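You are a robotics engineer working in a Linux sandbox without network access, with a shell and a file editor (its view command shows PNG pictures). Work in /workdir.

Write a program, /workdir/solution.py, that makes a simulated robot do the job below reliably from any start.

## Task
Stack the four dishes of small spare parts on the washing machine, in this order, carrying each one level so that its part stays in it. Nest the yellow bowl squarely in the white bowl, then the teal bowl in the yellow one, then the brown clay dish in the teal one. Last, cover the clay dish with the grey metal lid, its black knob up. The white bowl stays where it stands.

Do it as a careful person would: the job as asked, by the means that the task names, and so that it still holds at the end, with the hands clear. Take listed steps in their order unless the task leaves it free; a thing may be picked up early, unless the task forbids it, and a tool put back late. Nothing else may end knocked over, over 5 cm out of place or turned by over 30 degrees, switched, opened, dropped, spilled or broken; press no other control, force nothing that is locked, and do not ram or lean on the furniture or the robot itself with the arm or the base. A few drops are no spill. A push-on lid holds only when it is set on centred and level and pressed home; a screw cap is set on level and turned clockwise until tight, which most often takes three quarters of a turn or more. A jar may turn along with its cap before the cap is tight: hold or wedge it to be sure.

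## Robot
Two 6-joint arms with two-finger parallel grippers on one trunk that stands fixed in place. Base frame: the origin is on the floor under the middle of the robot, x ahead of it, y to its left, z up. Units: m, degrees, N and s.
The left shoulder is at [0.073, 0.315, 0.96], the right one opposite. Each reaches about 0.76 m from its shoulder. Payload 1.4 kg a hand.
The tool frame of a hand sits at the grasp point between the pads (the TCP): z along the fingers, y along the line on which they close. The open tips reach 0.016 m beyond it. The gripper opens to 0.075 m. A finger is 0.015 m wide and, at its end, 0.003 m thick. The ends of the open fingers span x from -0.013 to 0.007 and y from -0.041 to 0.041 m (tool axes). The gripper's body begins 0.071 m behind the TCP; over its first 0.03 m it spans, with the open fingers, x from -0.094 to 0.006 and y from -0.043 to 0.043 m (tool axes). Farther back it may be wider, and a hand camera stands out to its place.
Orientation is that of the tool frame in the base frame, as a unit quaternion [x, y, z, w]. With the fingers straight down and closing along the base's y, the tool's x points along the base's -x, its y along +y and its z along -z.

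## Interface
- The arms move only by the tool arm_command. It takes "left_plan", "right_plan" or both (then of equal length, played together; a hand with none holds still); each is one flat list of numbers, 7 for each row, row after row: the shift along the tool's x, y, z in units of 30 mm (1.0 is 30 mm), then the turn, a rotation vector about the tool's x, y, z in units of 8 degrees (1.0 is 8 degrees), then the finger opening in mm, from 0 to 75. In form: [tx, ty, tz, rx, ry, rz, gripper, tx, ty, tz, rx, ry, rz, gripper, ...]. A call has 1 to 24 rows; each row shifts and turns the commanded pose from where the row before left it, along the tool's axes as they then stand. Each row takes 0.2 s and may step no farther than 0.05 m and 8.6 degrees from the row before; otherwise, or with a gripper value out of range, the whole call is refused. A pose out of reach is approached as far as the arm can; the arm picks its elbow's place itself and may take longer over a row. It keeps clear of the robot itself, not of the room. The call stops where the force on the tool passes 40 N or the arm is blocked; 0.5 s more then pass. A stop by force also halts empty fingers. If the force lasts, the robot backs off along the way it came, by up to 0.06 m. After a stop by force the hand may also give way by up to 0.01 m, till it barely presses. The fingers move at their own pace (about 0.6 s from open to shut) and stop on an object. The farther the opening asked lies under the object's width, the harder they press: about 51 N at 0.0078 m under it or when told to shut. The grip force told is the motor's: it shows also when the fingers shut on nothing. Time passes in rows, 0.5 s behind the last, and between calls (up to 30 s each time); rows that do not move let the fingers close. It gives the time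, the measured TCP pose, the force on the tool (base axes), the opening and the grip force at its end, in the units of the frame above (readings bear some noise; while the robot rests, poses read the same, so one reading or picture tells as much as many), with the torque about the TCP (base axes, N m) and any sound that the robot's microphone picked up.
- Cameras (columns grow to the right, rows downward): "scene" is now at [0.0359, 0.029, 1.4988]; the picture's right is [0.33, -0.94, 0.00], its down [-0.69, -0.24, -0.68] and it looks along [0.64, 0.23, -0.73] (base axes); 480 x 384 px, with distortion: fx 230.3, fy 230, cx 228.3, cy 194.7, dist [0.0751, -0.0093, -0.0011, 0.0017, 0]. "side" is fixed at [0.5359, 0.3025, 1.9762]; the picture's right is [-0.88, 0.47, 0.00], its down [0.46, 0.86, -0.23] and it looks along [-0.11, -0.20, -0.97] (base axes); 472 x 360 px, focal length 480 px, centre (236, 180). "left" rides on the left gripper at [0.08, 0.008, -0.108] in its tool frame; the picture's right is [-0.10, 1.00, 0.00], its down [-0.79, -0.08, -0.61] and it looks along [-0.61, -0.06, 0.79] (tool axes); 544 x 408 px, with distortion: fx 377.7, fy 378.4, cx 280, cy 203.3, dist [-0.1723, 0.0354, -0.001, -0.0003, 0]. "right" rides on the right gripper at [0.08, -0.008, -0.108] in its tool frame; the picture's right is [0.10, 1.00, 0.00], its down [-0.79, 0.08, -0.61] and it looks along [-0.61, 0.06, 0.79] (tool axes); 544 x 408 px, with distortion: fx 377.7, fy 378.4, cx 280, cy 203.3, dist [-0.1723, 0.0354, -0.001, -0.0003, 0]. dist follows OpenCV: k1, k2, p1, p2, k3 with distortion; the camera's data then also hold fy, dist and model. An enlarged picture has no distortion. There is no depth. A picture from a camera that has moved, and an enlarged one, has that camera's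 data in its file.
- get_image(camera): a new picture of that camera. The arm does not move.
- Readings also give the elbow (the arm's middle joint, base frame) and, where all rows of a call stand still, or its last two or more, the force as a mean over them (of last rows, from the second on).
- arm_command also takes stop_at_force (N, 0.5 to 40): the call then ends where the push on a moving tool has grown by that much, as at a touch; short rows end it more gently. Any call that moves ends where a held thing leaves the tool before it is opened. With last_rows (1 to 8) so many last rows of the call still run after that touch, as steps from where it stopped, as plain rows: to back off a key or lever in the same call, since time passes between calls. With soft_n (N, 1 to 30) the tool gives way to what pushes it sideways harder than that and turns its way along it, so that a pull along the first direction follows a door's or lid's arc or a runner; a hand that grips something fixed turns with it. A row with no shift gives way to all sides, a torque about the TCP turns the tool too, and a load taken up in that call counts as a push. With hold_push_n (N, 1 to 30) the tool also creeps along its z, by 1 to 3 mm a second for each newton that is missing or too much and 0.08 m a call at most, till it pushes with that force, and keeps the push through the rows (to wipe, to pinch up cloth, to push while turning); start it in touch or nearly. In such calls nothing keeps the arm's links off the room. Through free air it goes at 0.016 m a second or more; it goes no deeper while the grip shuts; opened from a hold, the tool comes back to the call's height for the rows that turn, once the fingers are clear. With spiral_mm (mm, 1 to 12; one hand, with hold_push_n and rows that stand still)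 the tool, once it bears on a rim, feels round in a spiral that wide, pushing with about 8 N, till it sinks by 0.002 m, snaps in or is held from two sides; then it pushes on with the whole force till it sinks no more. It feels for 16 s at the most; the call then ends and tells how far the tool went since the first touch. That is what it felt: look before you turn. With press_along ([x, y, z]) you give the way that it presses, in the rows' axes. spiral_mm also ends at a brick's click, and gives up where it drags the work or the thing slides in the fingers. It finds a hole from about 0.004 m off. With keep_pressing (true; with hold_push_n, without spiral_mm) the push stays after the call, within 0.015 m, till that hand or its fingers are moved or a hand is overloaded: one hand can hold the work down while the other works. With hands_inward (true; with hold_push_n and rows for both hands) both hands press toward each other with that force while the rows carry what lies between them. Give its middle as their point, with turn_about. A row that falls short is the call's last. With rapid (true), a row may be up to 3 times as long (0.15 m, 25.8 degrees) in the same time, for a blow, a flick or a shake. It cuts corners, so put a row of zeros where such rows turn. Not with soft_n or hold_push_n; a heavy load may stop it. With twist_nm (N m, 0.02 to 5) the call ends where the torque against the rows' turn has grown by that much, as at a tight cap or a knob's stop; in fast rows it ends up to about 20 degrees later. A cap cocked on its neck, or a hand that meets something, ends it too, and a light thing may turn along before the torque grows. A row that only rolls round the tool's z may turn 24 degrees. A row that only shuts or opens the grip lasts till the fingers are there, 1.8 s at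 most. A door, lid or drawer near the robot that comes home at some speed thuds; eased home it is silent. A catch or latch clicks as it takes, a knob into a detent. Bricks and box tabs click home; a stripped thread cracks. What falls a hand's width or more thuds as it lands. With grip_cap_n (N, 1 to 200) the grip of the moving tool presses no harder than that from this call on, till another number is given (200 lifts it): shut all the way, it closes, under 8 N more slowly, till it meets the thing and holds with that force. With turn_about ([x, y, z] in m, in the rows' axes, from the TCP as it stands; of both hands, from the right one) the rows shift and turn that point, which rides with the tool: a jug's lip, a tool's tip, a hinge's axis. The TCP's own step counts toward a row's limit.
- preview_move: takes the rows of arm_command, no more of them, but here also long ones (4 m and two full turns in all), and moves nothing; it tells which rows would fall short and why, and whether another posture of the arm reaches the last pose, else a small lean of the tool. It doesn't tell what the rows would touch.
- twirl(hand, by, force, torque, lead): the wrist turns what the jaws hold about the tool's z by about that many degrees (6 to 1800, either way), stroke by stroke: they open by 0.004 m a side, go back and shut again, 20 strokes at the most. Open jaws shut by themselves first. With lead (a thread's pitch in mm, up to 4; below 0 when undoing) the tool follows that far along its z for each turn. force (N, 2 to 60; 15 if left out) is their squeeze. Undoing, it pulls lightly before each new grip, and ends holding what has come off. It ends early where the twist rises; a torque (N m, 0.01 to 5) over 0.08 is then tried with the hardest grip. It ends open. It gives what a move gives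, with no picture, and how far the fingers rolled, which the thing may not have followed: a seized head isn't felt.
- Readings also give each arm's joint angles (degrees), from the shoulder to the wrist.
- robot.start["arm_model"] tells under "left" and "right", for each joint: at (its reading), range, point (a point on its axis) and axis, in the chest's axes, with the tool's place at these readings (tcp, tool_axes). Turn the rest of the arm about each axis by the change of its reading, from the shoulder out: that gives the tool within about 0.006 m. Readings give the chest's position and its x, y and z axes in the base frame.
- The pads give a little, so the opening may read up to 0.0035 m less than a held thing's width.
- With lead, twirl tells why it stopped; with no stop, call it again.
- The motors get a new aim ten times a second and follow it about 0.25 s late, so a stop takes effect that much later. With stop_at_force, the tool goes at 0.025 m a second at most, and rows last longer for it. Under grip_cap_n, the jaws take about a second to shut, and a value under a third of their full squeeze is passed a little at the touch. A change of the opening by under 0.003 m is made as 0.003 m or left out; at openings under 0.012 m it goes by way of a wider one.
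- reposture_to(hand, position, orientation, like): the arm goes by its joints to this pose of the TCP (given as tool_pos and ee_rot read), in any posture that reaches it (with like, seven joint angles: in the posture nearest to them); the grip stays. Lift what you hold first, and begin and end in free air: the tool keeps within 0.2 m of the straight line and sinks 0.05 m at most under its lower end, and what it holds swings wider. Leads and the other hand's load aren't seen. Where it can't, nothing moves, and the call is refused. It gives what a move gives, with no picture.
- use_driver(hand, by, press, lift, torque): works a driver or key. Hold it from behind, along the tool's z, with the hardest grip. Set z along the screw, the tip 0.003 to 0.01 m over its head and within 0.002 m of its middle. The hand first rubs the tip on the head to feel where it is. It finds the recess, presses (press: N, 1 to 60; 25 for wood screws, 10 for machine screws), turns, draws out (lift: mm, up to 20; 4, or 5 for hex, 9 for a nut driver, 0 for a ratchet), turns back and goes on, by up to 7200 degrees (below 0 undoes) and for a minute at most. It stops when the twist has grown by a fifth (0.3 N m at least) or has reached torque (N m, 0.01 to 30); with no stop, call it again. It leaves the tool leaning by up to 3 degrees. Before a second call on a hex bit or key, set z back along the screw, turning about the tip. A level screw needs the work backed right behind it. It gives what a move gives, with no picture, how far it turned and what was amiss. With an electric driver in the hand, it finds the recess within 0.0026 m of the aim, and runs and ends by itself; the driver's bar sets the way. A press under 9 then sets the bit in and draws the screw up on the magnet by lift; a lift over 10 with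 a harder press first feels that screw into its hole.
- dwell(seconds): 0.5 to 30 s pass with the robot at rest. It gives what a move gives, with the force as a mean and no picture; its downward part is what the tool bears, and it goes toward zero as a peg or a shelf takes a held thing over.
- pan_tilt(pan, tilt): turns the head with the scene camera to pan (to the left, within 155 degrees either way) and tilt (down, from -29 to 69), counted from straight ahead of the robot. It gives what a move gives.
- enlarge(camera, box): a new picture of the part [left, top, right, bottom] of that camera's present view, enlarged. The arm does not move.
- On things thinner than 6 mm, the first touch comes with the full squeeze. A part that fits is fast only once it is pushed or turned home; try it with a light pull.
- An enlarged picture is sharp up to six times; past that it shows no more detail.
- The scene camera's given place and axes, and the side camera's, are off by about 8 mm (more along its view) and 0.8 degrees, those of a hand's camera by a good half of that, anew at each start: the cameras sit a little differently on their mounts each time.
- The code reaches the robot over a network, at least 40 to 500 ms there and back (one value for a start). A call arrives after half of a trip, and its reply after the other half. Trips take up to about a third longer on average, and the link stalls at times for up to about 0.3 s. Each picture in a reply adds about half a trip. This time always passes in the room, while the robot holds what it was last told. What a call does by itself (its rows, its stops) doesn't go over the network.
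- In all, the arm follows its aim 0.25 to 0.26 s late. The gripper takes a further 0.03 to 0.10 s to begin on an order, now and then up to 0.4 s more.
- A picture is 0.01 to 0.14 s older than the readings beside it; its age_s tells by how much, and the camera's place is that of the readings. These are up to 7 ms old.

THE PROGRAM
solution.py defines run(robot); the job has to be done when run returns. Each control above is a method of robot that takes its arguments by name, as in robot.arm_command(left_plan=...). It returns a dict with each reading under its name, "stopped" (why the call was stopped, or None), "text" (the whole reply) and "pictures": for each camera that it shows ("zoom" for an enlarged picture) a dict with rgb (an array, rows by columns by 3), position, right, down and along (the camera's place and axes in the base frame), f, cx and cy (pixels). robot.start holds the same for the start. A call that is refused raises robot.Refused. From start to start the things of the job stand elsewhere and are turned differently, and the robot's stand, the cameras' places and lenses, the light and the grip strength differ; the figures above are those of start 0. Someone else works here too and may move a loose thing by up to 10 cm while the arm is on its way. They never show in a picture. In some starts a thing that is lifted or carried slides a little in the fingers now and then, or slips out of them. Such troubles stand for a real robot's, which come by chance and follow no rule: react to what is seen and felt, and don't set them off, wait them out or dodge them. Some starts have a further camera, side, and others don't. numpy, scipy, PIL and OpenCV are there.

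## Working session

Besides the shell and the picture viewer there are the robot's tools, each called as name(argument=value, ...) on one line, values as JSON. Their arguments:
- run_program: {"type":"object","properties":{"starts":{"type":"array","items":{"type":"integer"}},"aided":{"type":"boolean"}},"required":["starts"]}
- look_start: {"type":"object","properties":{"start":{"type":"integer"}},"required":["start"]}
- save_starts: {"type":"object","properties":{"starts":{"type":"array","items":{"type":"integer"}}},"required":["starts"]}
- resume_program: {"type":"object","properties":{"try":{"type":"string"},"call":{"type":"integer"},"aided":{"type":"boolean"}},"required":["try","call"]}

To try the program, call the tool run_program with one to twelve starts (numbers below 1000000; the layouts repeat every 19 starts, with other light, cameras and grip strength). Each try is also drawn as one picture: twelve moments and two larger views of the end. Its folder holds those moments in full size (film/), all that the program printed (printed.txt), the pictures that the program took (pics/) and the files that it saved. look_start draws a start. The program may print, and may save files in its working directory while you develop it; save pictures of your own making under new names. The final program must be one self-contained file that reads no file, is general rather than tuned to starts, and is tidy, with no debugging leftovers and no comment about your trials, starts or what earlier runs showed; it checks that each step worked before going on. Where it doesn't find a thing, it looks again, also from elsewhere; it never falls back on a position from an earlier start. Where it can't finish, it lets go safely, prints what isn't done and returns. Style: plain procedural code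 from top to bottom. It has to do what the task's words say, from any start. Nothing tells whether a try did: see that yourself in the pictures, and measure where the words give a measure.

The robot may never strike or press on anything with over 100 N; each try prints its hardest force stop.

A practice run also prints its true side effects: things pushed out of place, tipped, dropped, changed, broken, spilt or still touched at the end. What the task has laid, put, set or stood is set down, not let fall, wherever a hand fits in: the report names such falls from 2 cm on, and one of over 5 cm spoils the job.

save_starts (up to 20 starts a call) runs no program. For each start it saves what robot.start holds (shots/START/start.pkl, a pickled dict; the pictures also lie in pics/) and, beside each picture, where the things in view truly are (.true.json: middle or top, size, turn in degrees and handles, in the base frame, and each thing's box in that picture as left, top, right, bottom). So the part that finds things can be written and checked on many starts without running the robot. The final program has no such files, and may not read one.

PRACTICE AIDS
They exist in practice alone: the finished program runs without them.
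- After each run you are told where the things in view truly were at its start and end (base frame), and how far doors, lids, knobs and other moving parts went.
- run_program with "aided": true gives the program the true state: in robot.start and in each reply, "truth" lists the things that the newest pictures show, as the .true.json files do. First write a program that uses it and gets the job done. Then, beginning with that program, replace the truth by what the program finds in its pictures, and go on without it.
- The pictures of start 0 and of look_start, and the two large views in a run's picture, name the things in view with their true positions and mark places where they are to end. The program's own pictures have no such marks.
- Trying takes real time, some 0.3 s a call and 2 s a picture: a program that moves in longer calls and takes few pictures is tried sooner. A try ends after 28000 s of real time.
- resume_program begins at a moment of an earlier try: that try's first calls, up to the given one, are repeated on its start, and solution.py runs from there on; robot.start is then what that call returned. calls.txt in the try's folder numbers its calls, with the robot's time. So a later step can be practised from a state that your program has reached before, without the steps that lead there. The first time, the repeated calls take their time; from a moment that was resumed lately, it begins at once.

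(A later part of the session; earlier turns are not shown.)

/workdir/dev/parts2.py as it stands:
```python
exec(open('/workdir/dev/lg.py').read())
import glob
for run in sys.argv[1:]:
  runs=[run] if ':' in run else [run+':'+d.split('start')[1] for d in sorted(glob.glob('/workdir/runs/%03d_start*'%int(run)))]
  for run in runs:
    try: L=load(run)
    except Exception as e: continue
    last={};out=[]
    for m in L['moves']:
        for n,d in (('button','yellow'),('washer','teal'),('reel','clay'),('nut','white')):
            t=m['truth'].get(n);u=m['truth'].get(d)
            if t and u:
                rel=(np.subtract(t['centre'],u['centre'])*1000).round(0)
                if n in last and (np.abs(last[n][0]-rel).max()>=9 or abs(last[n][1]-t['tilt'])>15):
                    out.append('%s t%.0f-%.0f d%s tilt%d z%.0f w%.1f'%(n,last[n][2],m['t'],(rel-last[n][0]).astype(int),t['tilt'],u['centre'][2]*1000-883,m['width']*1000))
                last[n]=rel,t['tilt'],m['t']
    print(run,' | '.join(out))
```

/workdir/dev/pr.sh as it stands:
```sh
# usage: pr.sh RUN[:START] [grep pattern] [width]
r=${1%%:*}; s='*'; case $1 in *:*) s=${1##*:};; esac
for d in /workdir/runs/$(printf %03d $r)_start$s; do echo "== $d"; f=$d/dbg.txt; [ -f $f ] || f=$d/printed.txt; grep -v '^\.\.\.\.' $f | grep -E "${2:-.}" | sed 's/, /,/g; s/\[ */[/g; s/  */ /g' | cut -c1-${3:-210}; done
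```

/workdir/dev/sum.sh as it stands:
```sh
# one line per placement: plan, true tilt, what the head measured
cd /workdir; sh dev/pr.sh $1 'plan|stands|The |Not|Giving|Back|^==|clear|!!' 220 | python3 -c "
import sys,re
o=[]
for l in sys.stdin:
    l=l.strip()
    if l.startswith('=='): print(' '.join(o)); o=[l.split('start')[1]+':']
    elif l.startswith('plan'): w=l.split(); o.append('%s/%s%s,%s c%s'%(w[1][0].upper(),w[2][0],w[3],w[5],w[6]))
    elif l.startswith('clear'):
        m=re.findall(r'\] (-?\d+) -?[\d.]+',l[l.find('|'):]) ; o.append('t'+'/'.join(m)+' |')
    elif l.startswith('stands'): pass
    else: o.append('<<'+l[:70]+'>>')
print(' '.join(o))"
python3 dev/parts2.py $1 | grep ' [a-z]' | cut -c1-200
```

run_program(starts=[55,52,49,60,61,66,68,71,73,74], aided=true)

```text
start 55: the program ran to its end; ended at 412 s after 254 calls; force stops 0; side effects: none; picture: runs/026_start55/film.png
truly, at the start (base frame, m): plastic bowl middle [0.55, 0.329, 0.883], turned 90.0 degrees; breakfast bowl top [0.61, 0.129, 0.855], turned 90.0 degrees; plastic bowl middle [0.73, -0.061, 0.883], turned 90.0 degrees; mill bowl top [0.55, 0.329, 0.855], turned 90.0 degrees; clay bowl middle [0.73, 0.309, 0.878], turned 90.0 degrees; fruit bowl top [0.73, -0.061, 0.855], turned 90.0 degrees; pot lid middle [0.55, -0.081, 0.873], turned 90.0 degrees; tumble dryer power button middle [0.434, 0.62, 0.76], slid to -0.0 (shut 0.0, open 0.002); tumble dryer start button middle [0.434, 0.515, 0.76], slid to -0.0 (shut 0.0, open 0.002); washing machine start button middle [0.454, -0.125, 0.76], slid to -0.0 (shut 0.0, open 0.002); clothes peg middle [0.516, 0.624, 0.855], turned 53.0 degrees; arm of a yellow peg middle [0.526, 0.619, 0.855], turned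 to -0.0 degrees (shut 0.0, open 22.0); clothes peg middle [0.533, 0.52, 0.855], turned 121.0 degrees; tumble dryer program dial middle [0.426, 0.775, 0.776], turned to -0.0 degrees (shut 0.0, open 315.0); arm of a red peg middle [0.541, 0.527, 0.855], turned to -0.0 degrees (shut 0.0, open 22.0); clothes peg middle [0.531, 0.685, 0.855], turned -164.0 degrees
truly, at the end (base frame, m): plastic bowl middle [0.614, 0.131, 0.906], turned 71.0 degrees; breakfast bowl top [0.613, 0.131, 0.855], turned 91.0 degrees; plastic bowl middle [0.613, 0.131, 0.938], turned 79.0 degrees; mill bowl top [0.614, 0.131, 0.878], turned 71.0 degrees; clay bowl middle [0.613, 0.13, 0.975], turned 80.0 degrees; fruit bowl top [0.613, 0.132, 0.91], turned 79.0 degrees; pot lid middle [0.612, 0.133, 1.026], turned 111.0 degrees; clothes peg middle [0.533, 0.52, 0.855], turned 121.0 degrees; arm of a red peg middle [0.541, 0.527, 0.855], turned to -0.0 degrees (shut 0.0, open 22.0); clothes peg middle [0.516, 0.624, 0.855], turned 53.0 degrees; arm of a yellow peg middle [0.526, 0.619, 0.855], turned to -0.0 degrees (shut 0.0, open 22.0); clothes peg middle [0.556, 0.58, 0.855], turned 113.0 degrees; arm of a blue peg middle [0.565, 0.586, 0.855], turned to -0.0 degrees (shut 0.0, open 22.0); clothes peg middle [0.531, 0.685, 0.855], turned -164.0 degrees; arm of a pink peg middle [0.526, 0.695, 0.855], turned to -0.0 degrees (shut 0.0, open 22.0); arm of a green peg middle [0.621, 0.571, 0.855], turned to -0.0 degrees (shut 0.0, open 22.0)
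truly, parts that move: tumble dryer power button slides from 0 (shut) to 2 (open) mm: -0 at the start, -0 to -0 on the way, -0 at the end; tumble dryer start button slides from 0 (shut) to 2 (open) mm: -0 at the start, -0 to -0 on the way, -0 at the end; washing machine start button slides from 0 (shut) to 2 (open) mm: -0 at the start, -0 to -0 on the way, -0 at the end; arm of a yellow peg turns from 0 (shut) to 22 (open) degrees: -0 at the start, -0 to -0 on the way, -0 at the end; tumble dryer program dial turns from 0 (shut) to 315 (open) degrees: -0 at the start, -0 to -0 on the way, -0 at the end; arm of a red peg turns from 0 (shut) to 22 (open) degrees: -0 at the start, -0 to -0 on the way, -0 at the end; arm of a pink peg turns from 0 (shut) to 22 (open) degrees: -0 at the start, -0 to -0 on the way, -0 at the end; arm of a blue peg turns from 0 (shut) to 22 (open) degrees: -0 at the start, -0 to -0 on the way, -0 at the end
Done: the dishes are stacked and covered.

start 52: the program ran to its end; ended at 339 s after 264 calls; force stops 0; side effects: none; picture: runs/026_start52/film.png
truly, at the start (base frame, m): plastic bowl middle [0.55, 0.316, 0.883], turned 90.0 degrees; breakfast bowl top [0.61, 0.116, 0.855], turned 90.0 degrees; plastic bowl middle [0.73, -0.074, 0.883], turned 90.0 degrees; mill bowl top [0.55, 0.316, 0.855], turned 90.0 degrees; clay bowl middle [0.73, 0.296, 0.878], turned 90.0 degrees; fruit bowl top [0.73, -0.074, 0.855], turned 90.0 degrees; pot lid middle [0.534, -0.071, 0.873], turned 104.0 degrees; tumble dryer power button middle [0.434, 0.62, 0.76], slid to -0.0 (shut 0.0, open 0.002); tumble dryer start button middle [0.434, 0.515, 0.76], slid to -0.0 (shut 0.0, open 0.002); washing machine start button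 middle [0.454, -0.125, 0.76], slid to -0.0 (shut 0.0, open 0.002); clothes peg middle [0.516, 0.624, 0.855], turned 53.0 degrees; arm of a yellow peg middle [0.526, 0.619, 0.855], turned to -0.0 degrees (shut 0.0, open 22.0); clothes peg middle [0.533, 0.52, 0.855], turned 121.0 degrees; arm of a red peg middle [0.541, 0.527, 0.855], turned to -0.0 degrees (shut 0.0, open 22.0); tumble dryer program dial middle [0.426, 0.775, 0.776], turned to -0.0 degrees (shut 0.0, open 315.0); clothes peg middle [0.531, 0.685, 0.855], turned -164.0 degrees
truly, at the end (base frame, m): plastic bowl middle [0.611, 0.116, 0.904], turned 79.0 degrees; breakfast bowl top [0.611, 0.116, 0.855], turned 91.0 degrees; plastic bowl middle [0.611, 0.116, 0.93], turned 78.0 degrees; mill bowl top [0.612, 0.116, 0.875], turned 79.0 degrees; clay bowl middle [0.613, 0.115, 0.965], turned 79.0 degrees; fruit bowl top [0.611, 0.117, 0.902], turned 78.0 degrees; pot lid middle [0.614, 0.117, 1.016], turned 124.0 degrees; clothes peg middle [0.533, 0.52, 0.855], turned 121.0 degrees; arm of a red peg middle [0.541, 0.527, 0.855], turned to -0.0 degrees (shut 0.0, open 22.0); clothes peg middle [0.516, 0.624, 0.855], turned 53.0 degrees; arm of a yellow peg middle [0.526, 0.619, 0.855], turned to -0.0 degrees (shut 0.0, open 22.0); clothes peg middle [0.556, 0.58, 0.855], turned 113.0 degrees; arm of a blue peg middle [0.565, 0.586, 0.855], turned to -0.0 degrees (shut 0.0, open 22.0); clothes peg middle [0.531, 0.685, 0.855], turned -164.0 degrees; arm of a pink peg middle [0.526, 0.695, 0.855], turned to -0.0 degrees (shut 0.0, open 22.0); arm of a green peg middle [0.621, 0.571, 0.855], turned to -0.0 degrees (shut 0.0, open 22.0)
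truly, parts that move: tumble dryer power button slides from 0 (shut) to 2 (open) mm: -0 at the start, -0 to -0 on the way, -0 at the end; tumble dryer start button slides from 0 (shut) to 2 (open) mm: -0 at the start, -0 to -0 on the way, -0 at the end; washing machine start button slides from 0 (shut) to 2 (open) mm: -0 at the start, -0 to -0 on the way, -0 at the end; arm of a yellow peg turns from 0 (shut) to 22 (open) degrees: -0 at the start, -0 to -0 on the way, -0 at the end; arm of a red peg turns from 0 (shut) to 22 (open) degrees: -0 at the start, -0 to -0 on the way, -0 at the end; tumble dryer program dial turns from 0 (shut) to 315 (open) degrees: -0 at the start, -0 to -0 on the way, -0 at the end; arm of a pink peg turns from 0 (shut) to 22 (open) degrees: -0 at the start, -0 to -0 on the way, -0 at the end; arm of a blue peg turns from 0 (shut) to 22 (open) degrees: -0 at the start, -0 to -0 on the way, -0 at the end
Done: the dishes are stacked and covered.

start 49: the program ran to its end; ended at 377 s after 297 calls; force stops 0; side effects: none; picture: runs/026_start49/film.png
truly, at the start (base frame, m): plastic bowl middle [0.55, 0.26, 0.883], turned 90.0 degrees; breakfast bowl top [0.61, 0.06, 0.855], turned 90.0 degrees; plastic bowl middle [0.73, -0.13, 0.883], turned 90.0 degrees; mill bowl top [0.55, 0.26, 0.855], turned 90.0 degrees; clay bowl middle [0.73, 0.24, 0.878], turned 90.0 degrees; fruit bowl top [0.73, -0.13, 0.855], turned 90.0 degrees; pot lid middle [0.55, -0.15, 0.873], turned 90.0 degrees; coat button middle [0.55, 0.26, 0.857], turned 90.0 degrees; washing machine soap drawer middle [0.537, 0.266, 0.77], slid to 0.0 (shut 0.0, open 0.2); washing machine start button middle [0.454, -0.175, 0.76], slid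 to -0.0 (shut 0.0, open 0.002); tumble dryer start button middle [0.434, 0.465, 0.76], slid to -0.0 (shut 0.0, open 0.002); clothes peg middle [0.533, 0.47, 0.855], turned 121.0 degrees; arm of a red peg middle [0.541, 0.477, 0.855], turned to -0.0 degrees (shut 0.0, open 22.0); washing machine program dial middle [0.446, 0.085, 0.776], turned to -0.0 degrees (shut 0.0, open 315.0); washing machine power button middle [0.454, -0.07, 0.76], slid to -0.0 (shut 0.0, open 0.002); clothes peg middle [0.556, 0.53, 0.855], turned 113.0 degrees
truly, at the end (base frame, m): plastic bowl middle [0.613, 0.059, 0.904], turned 76.0 degrees; breakfast bowl top [0.613, 0.059, 0.855], turned 89.0 degrees; plastic bowl middle [0.614, 0.059, 0.938], turned 98.0 degrees; mill bowl top [0.613, 0.059, 0.876], turned 76.0 degrees; clay bowl middle [0.616, 0.059, 0.975], turned 72.0 degrees; fruit bowl top [0.614, 0.059, 0.91], turned 98.0 degrees; pot lid middle [0.618, 0.059, 1.026], turned 109.0 degrees; clothes peg middle [0.516, 0.574, 0.855], turned 53.0 degrees; arm of a yellow peg middle [0.526, 0.569, 0.855], turned to -0.0 degrees (shut 0.0, open 22.0); clothes peg middle [0.533, 0.47, 0.855], turned 121.0 degrees; arm of a red peg middle [0.541, 0.477, 0.855], turned to -0.0 degrees (shut 0.0, open 22.0); clothes peg middle [0.556, 0.53, 0.855], turned 113.0 degrees; arm of a blue peg middle [0.565, 0.536, 0.855], turned to -0.0 degrees (shut 0.0, open 22.0); clothes peg middle [0.531, 0.635, 0.855], turned -164.0 degrees; arm of a pink peg middle [0.526, 0.645, 0.855], turned to -0.0 degrees (shut 0.0, open 22.0); arm of a pink peg middle [0.515, 0.682, 0.855], turned to -0.0 degrees (shut 0.0, open 22.0)
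truly, parts that move: washing machine soap drawer slides from 0 (shut) to 200 (open) mm: 0 at the start, 0 to 0 on the way, 0 at the end; washing machine start button slides from 0 (shut) to 2 (open) mm: -0 at the start, -0 to -0 on the way, -0 at the end; tumble dryer start button slides from 0 (shut) to 2 (open) mm: -0 at the start, -0 to -0 on the way, -0 at the end; arm of a red peg turns from 0 (shut) to 22 (open) degrees: -0 at the start, -0 to -0 on the way, -0 at the end; washing machine program dial turns from 0 (shut) to 315 (open) degrees: -0 at the start, -0 to -0 on the way, -0 at the end; washing machine power button slides from 0 (shut) to 2 (open) mm: -0 at the start, -0 to -0 on the way, -0 at the end; arm of a yellow peg turns from 0 (shut) to 22 (open) degrees: -0 at the start, -0 to -0 on the way, -0 at the end; arm of a blue peg turns from 0 (shut) to 22 (open) degrees: -0 at the start, -0 to -0 on the way, -0 at the end
  !! t 120.4 stopped stopped in row 6 (right hand): the held thing left the tool; the commanded pose is now the measured
The teal bowl: the right arm didn't get there: stopped in row 6 (right hand): the held thing left the tool; the commande
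Done: the dishes are stacked and covered.

start 60: the program ran to its end; ended at 372 s after 251 calls; force stops 0; side effects: none; picture: runs/026_start60/film.png
truly, at the start (base frame, m): plastic bowl middle [0.5, 0.257, 0.883], turned 90.0 degrees; breakfast bowl top [0.56, 0.057, 0.855], turned 90.0 degrees; plastic bowl middle [0.68, -0.133, 0.883], turned 90.0 degrees; mill bowl top [0.5, 0.257, 0.855], turned 90.0 degrees; clay bowl middle [0.68, 0.237, 0.878], turned 90.0 degrees; fruit bowl top [0.68, -0.133, 0.855], turned 90.0 degrees; pot lid middle [0.49, -0.138, 0.873], turned -12.0 degrees; washing machine start button middle [0.404, -0.175, 0.76], slid to -0.0 (shut 0.0, open 0.002); coat button middle [0.5, 0.257, 0.857], turned 90.0 degrees; washing machine soap drawer middle [0.487, 0.266, 0.77], slid to 0.0 (shut 0.0, open 0.2); tumble dryer start button middle [0.384, 0.465, 0.76], slid to -0.0 (shut 0.0, open 0.002); clothes peg middle [0.483, 0.47, 0.855], turned 121.0 degrees; arm of a red peg middle [0.491, 0.477, 0.855], turned to -0.0 degrees (shut 0.0, open 22.0); washing machine program dial middle [0.396, 0.085, 0.776], turned to -0.0 degrees (shut 0.0, open 315.0); washing machine power button middle [0.404, -0.07, 0.76], slid to -0.0 (shut 0.0, open 0.002); clothes peg middle [0.506, 0.53, 0.855], turned 113.0 degrees
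truly, at the end (base frame, m): plastic bowl middle [0.56, 0.058, 0.906], turned 72.0 degrees; breakfast bowl top [0.56, 0.058, 0.855], turned 89.0 degrees; plastic bowl middle [0.56, 0.058, 0.933], turned 108.0 degrees; mill bowl top [0.56, 0.057, 0.878], turned 72.0 degrees; clay bowl middle [0.561, 0.058, 0.97], turned 67.0 degrees; fruit bowl top [0.56, 0.058, 0.905], turned 108.0 degrees; pot lid middle [0.566, 0.059, 1.021], turned 8.0 degrees; clothes peg middle [0.466, 0.574, 0.855], turned 53.0 degrees; arm of a yellow peg middle [0.476, 0.569, 0.855], turned to -0.0 degrees (shut 0.0, open 22.0); clothes peg middle [0.483, 0.47, 0.855], turned 121.0 degrees; arm of a red peg middle [0.491, 0.477, 0.855], turned to -0.0 degrees (shut 0.0, open 22.0); clothes peg middle [0.506, 0.53, 0.855], turned 113.0 degrees; arm of a blue peg middle [0.515, 0.536, 0.855], turned to -0.0 degrees (shut 0.0, open 22.0); clothes peg middle [0.481, 0.635, 0.855], turned -164.0 degrees; arm of a pink peg middle [0.476, 0.645, 0.855], turned to -0.0 degrees (shut 0.0, open 22.0); arm of a pink peg middle [0.465, 0.682, 0.855], turned to -0.0 degrees (shut 0.0, open 22.0)
truly, parts that move: washing machine start button slides from 0 (shut) to 2 (open) mm: -0 at the start, -0 to -0 on the way, -0 at the end; washing machine soap drawer slides from 0 (shut) to 200 (open) mm: 0 at the start, 0 to 0 on the way, 0 at the end; tumble dryer start button slides from 0 (shut) to 2 (open) mm: -0 at the start, -0 to -0 on the way, -0 at the end; arm of a red peg turns from 0 (shut) to 22 (open) degrees: -0 at the start, -0 to -0 on the way, -0 at the end; washing machine program dial turns from 0 (shut) to 315 (open) degrees: -0 at the start, -0 to -0 on the way, -0 at the end; washing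 machine power button slides from 0 (shut) to 2 (open) mm: -0 at the start, -0 to -0 on the way, -0 at the end; arm of a yellow peg turns from 0 (shut) to 22 (open) degrees: -0 at the start, -0 to -0 on the way, -0 at the end; arm of a blue peg turns from 0 (shut) to 22 (open) degrees: -0 at the start, -0 to -0 on the way, -0 at the end
Done: the dishes are stacked and covered.

start 61: the program ran to its end; ended at 349 s after 249 calls; force stops 0; side effects: none; picture: runs/026_start61/film.png
truly, at the start (base frame, m): plastic bowl middle [0.5, 0.258, 0.883], turned 90.0 degrees; breakfast bowl top [0.56, 0.058, 0.855], turned 90.0 degrees; plastic bowl middle [0.68, -0.132, 0.883], turned 90.0 degrees; mill bowl top [0.5, 0.258, 0.855], turned 90.0 degrees; clay bowl middle [0.68, 0.238, 0.878], turned 90.0 degrees; fruit bowl top [0.68, -0.132, 0.855], turned 90.0 degrees; pot lid middle [0.49, -0.148, 0.873], turned -172.0 degrees; washing machine start button middle [0.404, -0.175, 0.76], slid to -0.0 (shut 0.0, open 0.002); coat button middle [0.5, 0.258, 0.857], turned 90.0 degrees; washing machine soap drawer middle [0.487, 0.266, 0.77], slid to 0.0 (shut 0.0, open 0.2); tumble dryer start button middle [0.384, 0.465, 0.76], slid to -0.0 (shut 0.0, open 0.002); clothes peg middle [0.483, 0.47, 0.855], turned 121.0 degrees; washing machine program dial middle [0.396, 0.085, 0.776], turned to -0.0 degrees (shut 0.0, open 315.0); arm of a red peg middle [0.491, 0.477, 0.855], turned to -0.0 degrees (shut 0.0, open 22.0); clothes peg middle [0.506, 0.53, 0.855], turned 113.0 degrees; arm of a blue peg middle [0.515, 0.536, 0.855], turned to -0.0 degrees (shut 0.0, open 22.0)
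truly, at the end (base frame, m): plastic bowl middle [0.561, 0.058, 0.905], turned 75.0 degrees; breakfast bowl top [0.561, 0.058, 0.855], turned 89.0 degrees; plastic bowl middle [0.561, 0.058, 0.932], turned 111.0 degrees; mill bowl top [0.561, 0.058, 0.877], turned 75.0 degrees; clay bowl middle [0.564, 0.056, 0.965], turned 72.0 degrees; fruit bowl top [0.561, 0.058, 0.903], turned 111.0 degrees; pot lid middle [0.556, 0.059, 1.015], turned -149.0 degrees; clothes peg middle [0.466, 0.574, 0.855], turned 53.0 degrees; arm of a yellow peg middle [0.476, 0.569, 0.855], turned to -0.0 degrees (shut 0.0, open 22.0); clothes peg middle [0.483, 0.47, 0.855], turned 121.0 degrees; arm of a red peg middle [0.491, 0.477, 0.855], turned to -0.0 degrees (shut 0.0, open 22.0); clothes peg middle [0.506, 0.53, 0.855], turned 113.0 degrees; arm of a blue peg middle [0.515, 0.536, 0.855], turned to -0.0 degrees (shut 0.0, open 22.0); clothes peg middle [0.481, 0.635, 0.855], turned -164.0 degrees; arm of a pink peg middle [0.476, 0.645, 0.855], turned to -0.0 degrees (shut 0.0, open 22.0); arm of a pink peg middle [0.465, 0.682, 0.855], turned to -0.0 degrees (shut 0.0, open 22.0)
truly, parts that move: washing machine start button slides from 0 (shut) to 2 (open) mm: -0 at the start, -0 to -0 on the way, -0 at the end; washing machine soap drawer slides from 0 (shut) to 200 (open) mm: 0 at the start, 0 to 0 on the way, 0 at the end; tumble dryer start button slides from 0 (shut) to 2 (open) mm: -0 at the start, -0 to -0 on the way, -0 at the end; washing machine program dial turns from 0 (shut) to 315 (open) degrees: -0 at the start, -0 to -0 on the way, -0 at the end; arm of a red peg turns from 0 (shut) to 22 (open) degrees: -0 at the start, -0 to -0 on the way, -0 at the end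; arm of a blue peg turns from 0 (shut) to 22 (open) degrees: -0 at the start, -0 to -0 on the way, -0 at the end; arm of a yellow peg turns from 0 (shut) to 22 (open) degrees: -0 at the start, -0 to -0 on the way, -0 at the end; arm of a pink peg turns from 0 (shut) to 22 (open) degrees: -0 at the start, -0 to -0 on the way, -0 at the end
Done: the dishes are stacked and covered.

start 66: the program ran to its end; ended at 323 s after 267 calls; force stops 0; side effects: none; picture: runs/026_start66/film.png
truly, at the start (base frame, m): plastic bowl middle [0.556, 0.3, 0.883], turned 90.0 degrees; breakfast bowl top [0.616, 0.1, 0.855], turned 90.0 degrees; plastic bowl middle [0.736, -0.09, 0.883], turned 90.0 degrees; mill bowl top [0.556, 0.3, 0.855], turned 90.0 degrees; clay bowl middle [0.736, 0.28, 0.878], turned 90.0 degrees; fruit bowl top [0.736, -0.09, 0.855], turned 90.0 degrees; pot lid middle [0.486, -0.113, 0.873], turned 176.0 degrees; tumble dryer power button middle [0.384, 0.57, 0.76], slid to -0.0 (shut 0.0, open 0.002); washing machine start button middle [0.404, -0.175, 0.76], slid to -0.0 (shut 0.0, open 0.002); clothes peg middle [0.466, 0.574, 0.855], turned 53.0 degrees; arm of a yellow peg middle [0.476, 0.569, 0.855], turned to -0.0 degrees (shut 0.0, open 22.0); tumble dryer start button middle [0.384, 0.465, 0.76], slid to -0.0 (shut 0.0, open 0.002); clothes peg middle [0.481, 0.635, 0.855], turned -164.0 degrees; arm of a pink peg middle [0.476, 0.645, 0.855], turned to -0.0 degrees (shut 0.0, open 22.0); tumble dryer program dial middle [0.376, 0.725, 0.776], turned to -0.0 degrees (shut 0.0, open 315.0); arm of a pink peg middle [0.465, 0.682, 0.855], turned to -0.0 degrees (shut 0.0, open 22.0)
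truly, at the end (base frame, m): plastic bowl middle [0.617, 0.105, 0.899], turned 79.0 degrees; breakfast bowl top [0.617, 0.105, 0.855], turned 88.0 degrees; plastic bowl middle [0.616, 0.105, 0.93], turned 108.0 degrees; mill bowl top [0.617, 0.105, 0.871], turned 79.0 degrees; clay bowl middle [0.619, 0.104, 0.965], turned 69.0 degrees; fruit bowl top [0.615, 0.105, 0.902], turned 108.0 degrees; pot lid middle [0.616, 0.104, 1.016], turned -157.0 degrees; clothes peg middle [0.466, 0.574, 0.855], turned 53.0 degrees; arm of a yellow peg middle [0.476, 0.569, 0.855], turned to -0.0 degrees (shut 0.0, open 22.0); clothes peg middle [0.483, 0.47, 0.855], turned 121.0 degrees; arm of a red peg middle [0.491, 0.477, 0.855], turned to -0.0 degrees (shut 0.0, open 22.0); clothes peg middle [0.506, 0.53, 0.855], turned 113.0 degrees; arm of a blue peg middle [0.515, 0.536, 0.855], turned to -0.0 degrees (shut 0.0, open 22.0); clothes peg middle [0.481, 0.635, 0.855], turned -164.0 degrees; arm of a pink peg middle [0.476, 0.645, 0.855], turned to -0.0 degrees (shut 0.0, open 22.0); arm of a pink peg middle [0.465, 0.682, 0.855], turned to -0.0 degrees (shut 0.0, open 22.0)
truly, parts that move: tumble dryer power button slides from 0 (shut) to 2 (open) mm: -0 at the start, -0 to -0 on the way, -0 at the end; washing machine start button slides from 0 (shut) to 2 (open) mm: -0 at the start, -0 to -0 on the way, -0 at the end; arm of a yellow peg turns from 0 (shut) to 22 (open) degrees: -0 at the start, -0 to -0 on the way, -0 at the end; tumble dryer start button slides from 0 (shut) to 2 (open) mm: -0 at the start, -0 to -0 on the way, -0 at the end; arm of a pink peg turns from 0 (shut) to 22 (open) degrees: -0 at the start, -0 to -0 on the way, -0 at the end; tumble dryer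 program dial turns from 0 (shut) to 315 (open) degrees: -0 at the start, -0 to -0 on the way, -0 at the end; arm of a pink peg turns from 0 (shut) to 22 (open) degrees: -0 at the start, -0 to -0 on the way, -0 at the end; washing machine power button slides from 0 (shut) to 2 (open) mm: -0 at the start, -0 to -0 on the way, -0 at the end
Done: the dishes are stacked and covered.

start 68: the program ran to its end; ended at 321 s after 259 calls; force stops 0; side effects: none; picture: runs/026_start68/film.png
truly, at the start (base frame, m): plastic bowl middle [0.55, 0.26, 0.883], turned 90.0 degrees; breakfast bowl top [0.61, 0.06, 0.855], turned 90.0 degrees; plastic bowl middle [0.73, -0.13, 0.883], turned 90.0 degrees; mill bowl top [0.55, 0.26, 0.855], turned 90.0 degrees; clay bowl middle [0.73, 0.24, 0.878], turned 90.0 degrees; fruit bowl top [0.73, -0.13, 0.855], turned 90.0 degrees; pot lid middle [0.55, -0.15, 0.873], turned 90.0 degrees; coat button middle [0.55, 0.26, 0.857], turned 90.0 degrees; washing machine start button middle [0.454, -0.175, 0.76], slid to -0.0 (shut 0.0, open 0.002); washing machine soap drawer middle [0.537, 0.266, 0.77], slid to 0.0 (shut 0.0, open 0.2); tumble dryer start button middle [0.434, 0.465, 0.76], slid to -0.0 (shut 0.0, open 0.002); clothes peg middle [0.533, 0.47, 0.855], turned 121.0 degrees; arm of a red peg middle [0.541, 0.477, 0.855], turned to -0.0 degrees (shut 0.0, open 22.0); washing machine program dial middle [0.446, 0.085, 0.776], turned to -0.0 degrees (shut 0.0, open 315.0); washing machine power button middle [0.454, -0.07, 0.76], slid to -0.0 (shut 0.0, open 0.002); clothes peg middle [0.556, 0.53, 0.855], turned 113.0 degrees
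truly, at the end (base frame, m): plastic bowl middle [0.61, 0.063, 0.904], turned 77.0 degrees; breakfast bowl top [0.61, 0.063, 0.855], turned 90.0 degrees; plastic bowl middle [0.61, 0.062, 0.938], turned 92.0 degrees; mill bowl top [0.61, 0.062, 0.876], turned 77.0 degrees; clay bowl middle [0.612, 0.063, 0.975], turned 73.0 degrees; fruit bowl top [0.61, 0.062, 0.91], turned 92.0 degrees; pot lid middle [0.61, 0.064, 1.026], turned 111.0 degrees; clothes peg middle [0.516, 0.574, 0.855], turned 53.0 degrees; arm of a yellow peg middle [0.526, 0.569, 0.855], turned to -0.0 degrees (shut 0.0, open 22.0); clothes peg middle [0.533, 0.47, 0.855], turned 121.0 degrees; arm of a red peg middle [0.541, 0.477, 0.855], turned to -0.0 degrees (shut 0.0, open 22.0); clothes peg middle [0.556, 0.53, 0.855], turned 113.0 degrees; arm of a blue peg middle [0.565, 0.536, 0.855], turned to -0.0 degrees (shut 0.0, open 22.0); clothes peg middle [0.531, 0.635, 0.855], turned -164.0 degrees; arm of a pink peg middle [0.526, 0.645, 0.855], turned to -0.0 degrees (shut 0.0, open 22.0); arm of a pink peg middle [0.515, 0.682, 0.855], turned to -0.0 degrees (shut 0.0, open 22.0)
truly, parts that move: washing machine start button slides from 0 (shut) to 2 (open) mm: -0 at the start, -0 to -0 on the way, -0 at the end; washing machine soap drawer slides from 0 (shut) to 200 (open) mm: 0 at the start, 0 to 0 on the way, 0 at the end; tumble dryer start button slides from 0 (shut) to 2 (open) mm: -0 at the start, -0 to -0 on the way, -0 at the end; arm of a red peg turns from 0 (shut) to 22 (open) degrees: -0 at the start, -0 to -0 on the way, -0 at the end; washing machine program dial turns from 0 (shut) to 315 (open) degrees: -0 at the start, -0 to -0 on the way, -0 at the end; washing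 machine power button slides from 0 (shut) to 2 (open) mm: -0 at the start, -0 to -0 on the way, -0 at the end; arm of a yellow peg turns from 0 (shut) to 22 (open) degrees: -0 at the start, -0 to -0 on the way, -0 at the end; arm of a blue peg turns from 0 (shut) to 22 (open) degrees: -0 at the start, -0 to -0 on the way, -0 at the end
Done: the dishes are stacked and covered.

start 71: the program ran to its end; ended at 403 s after 252 calls; force stops 0; side effects: none; picture: runs/026_start71/film.png
truly, at the start (base frame, m): plastic bowl middle [0.55, 0.316, 0.883], turned 90.0 degrees; breakfast bowl top [0.61, 0.116, 0.855], turned 90.0 degrees; plastic bowl middle [0.73, -0.074, 0.883], turned 90.0 degrees; mill bowl top [0.55, 0.316, 0.855], turned 90.0 degrees; clay bowl middle [0.73, 0.296, 0.878], turned 90.0 degrees; fruit bowl top [0.73, -0.074, 0.855], turned 90.0 degrees; pot lid middle [0.534, -0.071, 0.873], turned 104.0 degrees; tumble dryer power button middle [0.434, 0.62, 0.76], slid to -0.0 (shut 0.0, open 0.002); tumble dryer start button middle [0.434, 0.515, 0.76], slid to -0.0 (shut 0.0, open 0.002); washing machine start button middle [0.454, -0.125, 0.76], slid to -0.0 (shut 0.0, open 0.002); clothes peg middle [0.533, 0.52, 0.855], turned 121.0 degrees; arm of a red peg middle [0.541, 0.527, 0.855], turned to -0.0 degrees (shut 0.0, open 22.0); tumble dryer program dial middle [0.426, 0.775, 0.776], turned to -0.0 degrees (shut 0.0, open 315.0); clothes peg middle [0.531, 0.685, 0.855], turned -164.0 degrees; clothes peg middle [0.556, 0.58, 0.855], turned 113.0 degrees; arm of a pink peg middle [0.515, 0.732, 0.855], turned to -0.0 degrees (shut 0.0, open 22.0)
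truly, at the end (base frame, m): plastic bowl middle [0.614, 0.118, 0.905], turned 76.0 degrees; breakfast bowl top [0.614, 0.118, 0.855], turned 91.0 degrees; plastic bowl middle [0.613, 0.118, 0.938], turned 87.0 degrees; mill bowl top [0.615, 0.118, 0.877], turned 76.0 degrees; clay bowl middle [0.617, 0.117, 0.975], turned 78.0 degrees; fruit bowl top [0.612, 0.118, 0.91], turned 87.0 degrees; pot lid middle [0.618, 0.119, 1.025], turned 124.0 degrees; clothes peg middle [0.533, 0.52, 0.855], turned 121.0 degrees; arm of a red peg middle [0.541, 0.527, 0.855], turned to -0.0 degrees (shut 0.0, open 22.0); clothes peg middle [0.556, 0.58, 0.855], turned 113.0 degrees; arm of a blue peg middle [0.565, 0.586, 0.855], turned to -0.0 degrees (shut 0.0, open 22.0); clothes peg middle [0.531, 0.685, 0.855], turned -164.0 degrees; arm of a green peg middle [0.621, 0.571, 0.855], turned to -0.0 degrees (shut 0.0, open 22.0); arm of a pink peg middle [0.515, 0.732, 0.855], turned to -0.0 degrees (shut 0.0, open 22.0); clothes peg middle [0.629, 0.532, 0.855], turned 4.0 degrees; arm of a yellow peg middle [0.632, 0.521, 0.855], turned to -0.0 degrees (shut 0.0, open 22.0)
truly, parts that move: tumble dryer power button slides from 0 (shut) to 2 (open) mm: -0 at the start, -0 to -0 on the way, -0 at the end; tumble dryer start button slides from 0 (shut) to 2 (open) mm: -0 at the start, -0 to -0 on the way, -0 at the end; washing machine start button slides from 0 (shut) to 2 (open) mm: -0 at the start, -0 to -0 on the way, -0 at the end; arm of a red peg turns from 0 (shut) to 22 (open) degrees: -0 at the start, -0 to -0 on the way, -0 at the end; tumble dryer program dial turns from 0 (shut) to 315 (open) degrees: -0 at the start, -0 to -0 on the way, -0 at the end; arm of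 a pink peg turns from 0 (shut) to 22 (open) degrees: -0 at the start, -0 to -0 on the way, -0 at the end; arm of a blue peg turns from 0 (shut) to 22 (open) degrees: -0 at the start, -0 to -0 on the way, -0 at the end; arm of a green peg turns from 0 (shut) to 22 (open) degrees: -0 at the start, -0 to -0 on the way, -0 at the end
Done: the dishes are stacked and covered.

start 73: the program ran to its end; ended at 408 s after 305 calls; force stops 0; side effects: none; picture: runs/026_start73/film.png
truly, at the start (base frame, m): plastic bowl middle [0.544, 0.25, 0.883], turned 90.0 degrees; breakfast bowl top [0.604, 0.05, 0.855], turned 90.0 degrees; plastic bowl middle [0.724, -0.14, 0.883], turned 90.0 degrees; mill bowl top [0.544, 0.25, 0.855], turned 90.0 degrees; clay bowl middle [0.724, 0.23, 0.878], turned 90.0 degrees; fruit bowl top [0.724, -0.14, 0.855], turned 90.0 degrees; pot lid middle [0.514, -0.186, 0.873], turned 0.0 degrees; washing machine start button middle [0.404, -0.225, 0.76], slid to -0.0 (shut 0.0, open 0.002); clothes peg middle [0.483, 0.42, 0.855], turned 121.0 degrees; arm of a red peg middle [0.491, 0.427, 0.855], turned to -0.0 degrees (shut 0.0, open 22.0); coat button middle [0.544, 0.25, 0.857], turned 90.0 degrees; tumble dryer start button middle [0.384, 0.415, 0.76], slid to -0.0 (shut 0.0, open 0.002); washing machine soap drawer middle [0.487, 0.216, 0.77], slid to 0.0 (shut 0.0, open 0.2); clothes peg middle [0.506, 0.48, 0.855], turned 113.0 degrees; washing machine power button middle [0.404, -0.12, 0.76], slid to -0.0 (shut 0.0, open 0.002); arm of a blue peg middle [0.515, 0.486, 0.855], turned to -0.0 degrees (shut 0.0, open 22.0)
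truly, at the end (base frame, m): plastic bowl middle [0.607, 0.052, 0.905], turned 75.0 degrees; breakfast bowl top [0.606, 0.052, 0.855], turned 89.0 degrees; plastic bowl middle [0.606, 0.052, 0.932], turned 111.0 degrees; mill bowl top [0.607, 0.052, 0.877], turned 75.0 degrees; clay bowl middle [0.608, 0.051, 0.969], turned 92.0 degrees; fruit bowl top [0.606, 0.052, 0.903], turned 111.0 degrees; pot lid middle [0.607, 0.051, 1.02], turned 2.0 degrees; clothes peg middle [0.466, 0.524, 0.855], turned 53.0 degrees; arm of a yellow peg middle [0.476, 0.519, 0.855], turned to -0.0 degrees (shut 0.0, open 22.0); clothes peg middle [0.481, 0.585, 0.855], turned -164.0 degrees; arm of a pink peg middle [0.476, 0.595, 0.855], turned to -0.0 degrees (shut 0.0, open 22.0); clothes peg middle [0.506, 0.48, 0.855], turned 113.0 degrees; arm of a pink peg middle [0.465, 0.632, 0.855], turned to -0.0 degrees (shut 0.0, open 22.0); arm of a blue peg middle [0.515, 0.486, 0.855], turned to -0.0 degrees (shut 0.0, open 22.0); clothes peg middle [0.483, 0.42, 0.855], turned 121.0 degrees; clothes peg middle [0.465, 0.643, 0.855], turned -10.0 degrees
truly, parts that move: washing machine start button slides from 0 (shut) to 2 (open) mm: -0 at the start, -0 to -0 on the way, -0 at the end; arm of a red peg turns from 0 (shut) to 22 (open) degrees: -0 at the start, -0 to -0 on the way, -0 at the end; tumble dryer start button slides from 0 (shut) to 2 (open) mm: -0 at the start, -0 to -0 on the way, -0 at the end; washing machine soap drawer slides from 0 (shut) to 200 (open) mm: 0 at the start, 0 to 0 on the way, 0 at the end; washing machine power button slides from 0 (shut) to 2 (open) mm: -0 at the start, -0 to -0 on the way, -0 at the end; arm of a blue peg turns from 0 (shut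) to 22 (open) degrees: -0 at the start, -0 to -0 on the way, -0 at the end; arm of a yellow peg turns from 0 (shut) to 22 (open) degrees: -0 at the start, -0 to -0 on the way, -0 at the end; arm of a pink peg turns from 0 (shut) to 22 (open) degrees: -0 at the start, -0 to -0 on the way, -0 at the end
  !! t 185.5 stopped stopped in row 11 (left hand): the held thing left the tool; the commanded pose is now the measured
The clay dish: the left arm didn't get there: stopped in row 11 (left hand): the held thing left the tool; the commanded
  !! t 308.2 stopped stopped in row 8 (left hand): the held thing left the tool; the commanded pose is now the measured 
The lid: the left arm didn't get there: stopped in row 8 (left hand): the held thing left the tool; the commanded pose i
Done: the dishes are stacked and covered.

start 74: the program ran to its end; ended at 312 s after 265 calls; force stops 0; side effects: none; picture: runs/026_start74/film.png
truly, at the start (base frame, m): plastic bowl middle [0.55, 0.329, 0.883], turned 90.0 degrees; breakfast bowl top [0.61, 0.129, 0.855], turned 90.0 degrees; plastic bowl middle [0.73, -0.061, 0.883], turned 90.0 degrees; mill bowl top [0.55, 0.329, 0.855], turned 90.0 degrees; clay bowl middle [0.73, 0.309, 0.878], turned 90.0 degrees; fruit bowl top [0.73, -0.061, 0.855], turned 90.0 degrees; pot lid middle [0.55, -0.081, 0.873], turned 90.0 degrees; tumble dryer power button middle [0.434, 0.62, 0.76], slid to -0.0 (shut 0.0, open 0.002); tumble dryer start button middle [0.434, 0.515, 0.76], slid to -0.0 (shut 0.0, open 0.002); washing machine start button middle [0.454, -0.125, 0.76], slid to -0.0 (shut 0.0, open 0.002); clothes peg middle [0.516, 0.624, 0.855], turned 53.0 degrees; arm of a yellow peg middle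 [0.526, 0.619, 0.855], turned to -0.0 degrees (shut 0.0, open 22.0); clothes peg middle [0.533, 0.52, 0.855], turned 121.0 degrees; tumble dryer program dial middle [0.426, 0.775, 0.776], turned to -0.0 degrees (shut 0.0, open 315.0); arm of a red peg middle [0.541, 0.527, 0.855], turned to -0.0 degrees (shut 0.0, open 22.0); clothes peg middle [0.531, 0.685, 0.855], turned -164.0 degrees
truly, at the end (base frame, m): plastic bowl middle [0.612, 0.13, 0.906], turned 75.0 degrees; breakfast bowl top [0.612, 0.13, 0.855], turned 91.0 degrees; plastic bowl middle [0.611, 0.13, 0.938], turned 84.0 degrees; mill bowl top [0.613, 0.13, 0.877], turned 75.0 degrees; clay bowl middle [0.614, 0.131, 0.972], turned 79.0 degrees; fruit bowl top [0.611, 0.13, 0.91], turned 84.0 degrees; pot lid middle [0.611, 0.13, 1.023], turned 110.0 degrees; clothes peg middle [0.533, 0.52, 0.855], turned 121.0 degrees; arm of a red peg middle [0.541, 0.527, 0.855], turned to -0.0 degrees (shut 0.0, open 22.0); clothes peg middle [0.516, 0.624, 0.855], turned 53.0 degrees; arm of a yellow peg middle [0.526, 0.619, 0.855], turned to -0.0 degrees (shut 0.0, open 22.0); clothes peg middle [0.556, 0.58, 0.855], turned 113.0 degrees; arm of a blue peg middle [0.565, 0.586, 0.855], turned to -0.0 degrees (shut 0.0, open 22.0); clothes peg middle [0.531, 0.685, 0.855], turned -164.0 degrees; arm of a pink peg middle [0.526, 0.695, 0.855], turned to -0.0 degrees (shut 0.0, open 22.0); arm of a green peg middle [0.621, 0.571, 0.855], turned to -0.0 degrees (shut 0.0, open 22.0)
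truly, parts that move: tumble dryer power button slides from 0 (shut) to 2 (open) mm: -0 at the start, -0 to -0 on the way, -0 at the end; tumble dryer start button slides from 0 (shut) to 2 (open) mm: -0 at the start, -0 to -0 on the way, -0 at the end; washing machine start button slides from 0 (shut) to 2 (open) mm: -0 at the start, -0 to -0 on the way, -0 at the end; arm of a yellow peg turns from 0 (shut) to 22 (open) degrees: -0 at the start, -0 to -0 on the way, -0 at the end; tumble dryer program dial turns from 0 (shut) to 315 (open) degrees: -0 at the start, -0 to -0 on the way, -0 at the end; arm of a red peg turns from 0 (shut) to 22 (open) degrees: -0 at the start, -0 to -0 on the way, -0 at the end; arm of a pink peg turns from 0 (shut) to 22 (open) degrees: -0 at the start, -0 to -0 on the way, -0 at the end; arm of a blue peg turns from 0 (shut) to 22 (open) degrees: -0 at the start, -0 to -0 on the way, -0 at the end
Done: the dishes are stacked and covered.
```

```bash
cd /workdir && sh dev/sum.sh 026; python3 dev/grips2.py 026; python3 dev/grips2.py 025; for s in 55 52 49 60 61 66 68 71 73 74; do echo "== $s"; sh dev/pr.sh 026:$s "^plan|stands|The " 150; done
```

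```text
15:
026:52 button t34-38 d[19  5  2] tilt4 z3 w5.4
026:61 button t35-40 d[13  1 -1] tilt2 z2 w2.8 | washer t111-116 d[26  3  1] tilt2 z1 w2.8
026:66 button t31-35 d[9 1 0] tilt3 z2 w2.7
026:73 reel t182-186 d[-19  11   2] tilt8 z-5 w0.4
forward radial yaw tilt width
('clay', 40, 'l', 1) 2 [ 8.3  0.2 10.0  0.5  4.3] [0.3 0.8 2.0 0.5 0.1] max w 4.4
('clay', 45, 'l', 1) 1 [ 1.0 -0.2  0.0  0.0 10.6] [0.0 0.0 0.0 0.0 0.0] max w 10.6
('clay', 50, 'l', 1) 2 [ 9.0  1.9 10.0  0.5  4.2] [0.6 0.4 3.0 0.5 0.0] max w 4.2
('clay', 55, 'l', 1) 4 [5.4 3.1 5.5 0.8 4.7] [1.7 0.9 2.7 0.8 0.1] max w 4.8
('clay', 60, 'l', 1) 2 [2.8 1.9 3.0 0.0 5.8] [1.6 1.2 2.0 0.0 1.5] max w 7.3
('teal', 45, 'r', -1) 1 [7.9 1.5 7.0 2.0 2.5] [0.0 0.0 0.0 0.0 0.0] max w 2.5
('teal', 50, 'r', -1) 1 [-1.7  1.4 -1.0  1.0  2.5] [0.0 0.0 0.0 0.0 0.0] max w 2.5
('teal', 55, 'r', -1) 1 [-1.5  1.7 -2.0  1.0  7.6] [0.0 0.0 0.0 0.0 0.0] max w 7.6
('teal', 60, 'r', 1) 2 [-1.6 -5.6 -3.0  2.5  6.3] [6.2 3.7 7.0 1.5 0.4] max w 6.7
('teal', 65, 'r', -1) 2 [ 3.7 -0.9  3.0  1.0  6.8] [3.3 1.0 3.0 0.0 0.4] max w 7.2
('teal', 65, 'r', 1) 1 [-3.0  1.9 -3.0  2.0  8.8] [0.0 0.0 0.0 0.0 0.0] max w 8.8
('teal', 70, 'r', -1) 3 [6.1 0.6 7.0 2.0 4.3] [0.8 0.3 2.8 0.0 2.0] max w 7.0
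('yellow', 40, 'l', 1) 5 [ 7.0 -0.8  5.8  3.0  3.7] [2.3 1.2 1.5 0.9 1.2] max w 5.2
('yellow', 45, 'l', 1) 3 [ 7.1 -2.0  5.7  3.3  4.6] [3.0 2.5 2.9 0.5 1.6] max w 6.2
('yellow', 50, 'l', 1) 2 [ 6.0 -0.7  5.5  2.0  2.5] [0.7 1.2 0.5 0.0 0.1] max w 2.6
forward radial yaw tilt width
('clay', 35, 'l', 1) 1 [-0.1  4.1  0.0  1.0  4.3] [0.0 0.0 0.0 0.0 0.0] max w 4.3
('clay', 40, 'l', 1) 5 [6.7 3.0 7.0 0.6 4.6] [1.7 0.9 2.9 0.5 0.7] max w 5.9
('clay', 45, 'l', 1) 2 [ 8.1  4.9 10.5  0.5  4.3] [3.9 0.2 5.5 0.5 0.1] max w 4.4
('clay', 50, 'l', 1) 2 [11.5  3.9 14.5  0.5  4.3] [1.4 0.2 1.5 0.5 0.1] max w 4.4
('clay', 60, 'l', 1) 1 [ 9.9  1.6 10.0  0.0  4.2] [0.0 0.0 0.0 0.0 0.0] max w 4.2
('teal', 45, 'r', -1) 7 [8.3 2.1 8.6 2.3 4.1] [4.5 1.9 4.2 1.6 1.5] max w 6.0
('teal', 50, 'r', -1) 1 [7.5 1.5 7.0 2.0 5.9] [0.0 0.0 0.0 0.0 0.0] max w 5.9
('teal', 55, 'r', -1) 1 [9.9 2.8 9.0 1.0 6.3] [0.0 0.0 0.0 0.0 0.0] max w 6.3
('teal', 60, 'r', 1) 3 [11.6  3.6 12.3  2.3  4.8] [0.7 1.4 0.9 0.5 3.0] max w 9.0
('teal', 65, 'r', 1) 3 [9.9 3.3 8.3 2.7 6.7] [5.1 1.5 3.9 0.9 3.0] max w 10.9
('yellow', 35, 'l', 1) 2 [2.5 2.6 3.0 0.5 3.2] [1.1 0.8 0.0 0.5 0.8] max w 4.0
('yellow', 40, 'l', 1) 8 [ 9.1  3.1 10.6  2.2  2.5] [4.3 1.0 4.9 0.4 0.1] max w 2.7
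('yellow', 45, 'l', 1) 2 [10.0  4.5 12.5  2.0  2.5] [2.2 1.1 3.5 0.0 0.1] max w 2.5
('yellow', 50, 'l', 1) 1 [4.6 4.9 6.0 2.0 2.4] [0.0 0.0 0.0 0.0 0.0] max w 2.4
== 55
== /workdir/runs/022_start55
== 52
== /workdir/runs/022_start52
== 49
== /workdir/runs/022_start49
== 60
== /workdir/runs/022_start60
== 61
== /workdir/runs/022_start61
== 66
== /workdir/runs/022_start66
== 68
== /workdir/runs/022_start68
== 71
== /workdir/runs/022_start71
== 73
== /workdir/runs/022_start73
== 74
== /workdir/runs/022_start74grep: /workdir/runs/022_start55/printed.txt: No such file or directory
grep: /workdir/runs/022_start52/printed.txt: No such file or directory
grep: /workdir/runs/022_start49/printed.txt: No such file or directory
grep: /workdir/runs/022_start60/printed.txt: No such file or directory
grep: /workdir/runs/022_start61/printed.txt: No such file or directory
grep: /workdir/runs/022_start66/printed.txt: No such file or directory
grep: /workdir/runs/022_start68/printed.txt: No such file or directory
grep: /workdir/runs/022_start71/printed.txt: No such file or directory
grep: /workdir/runs/022_start73/printed.txt: No such file or directory
grep: /workdir/runs/022_start74/printed.txt: No such file or directory
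```

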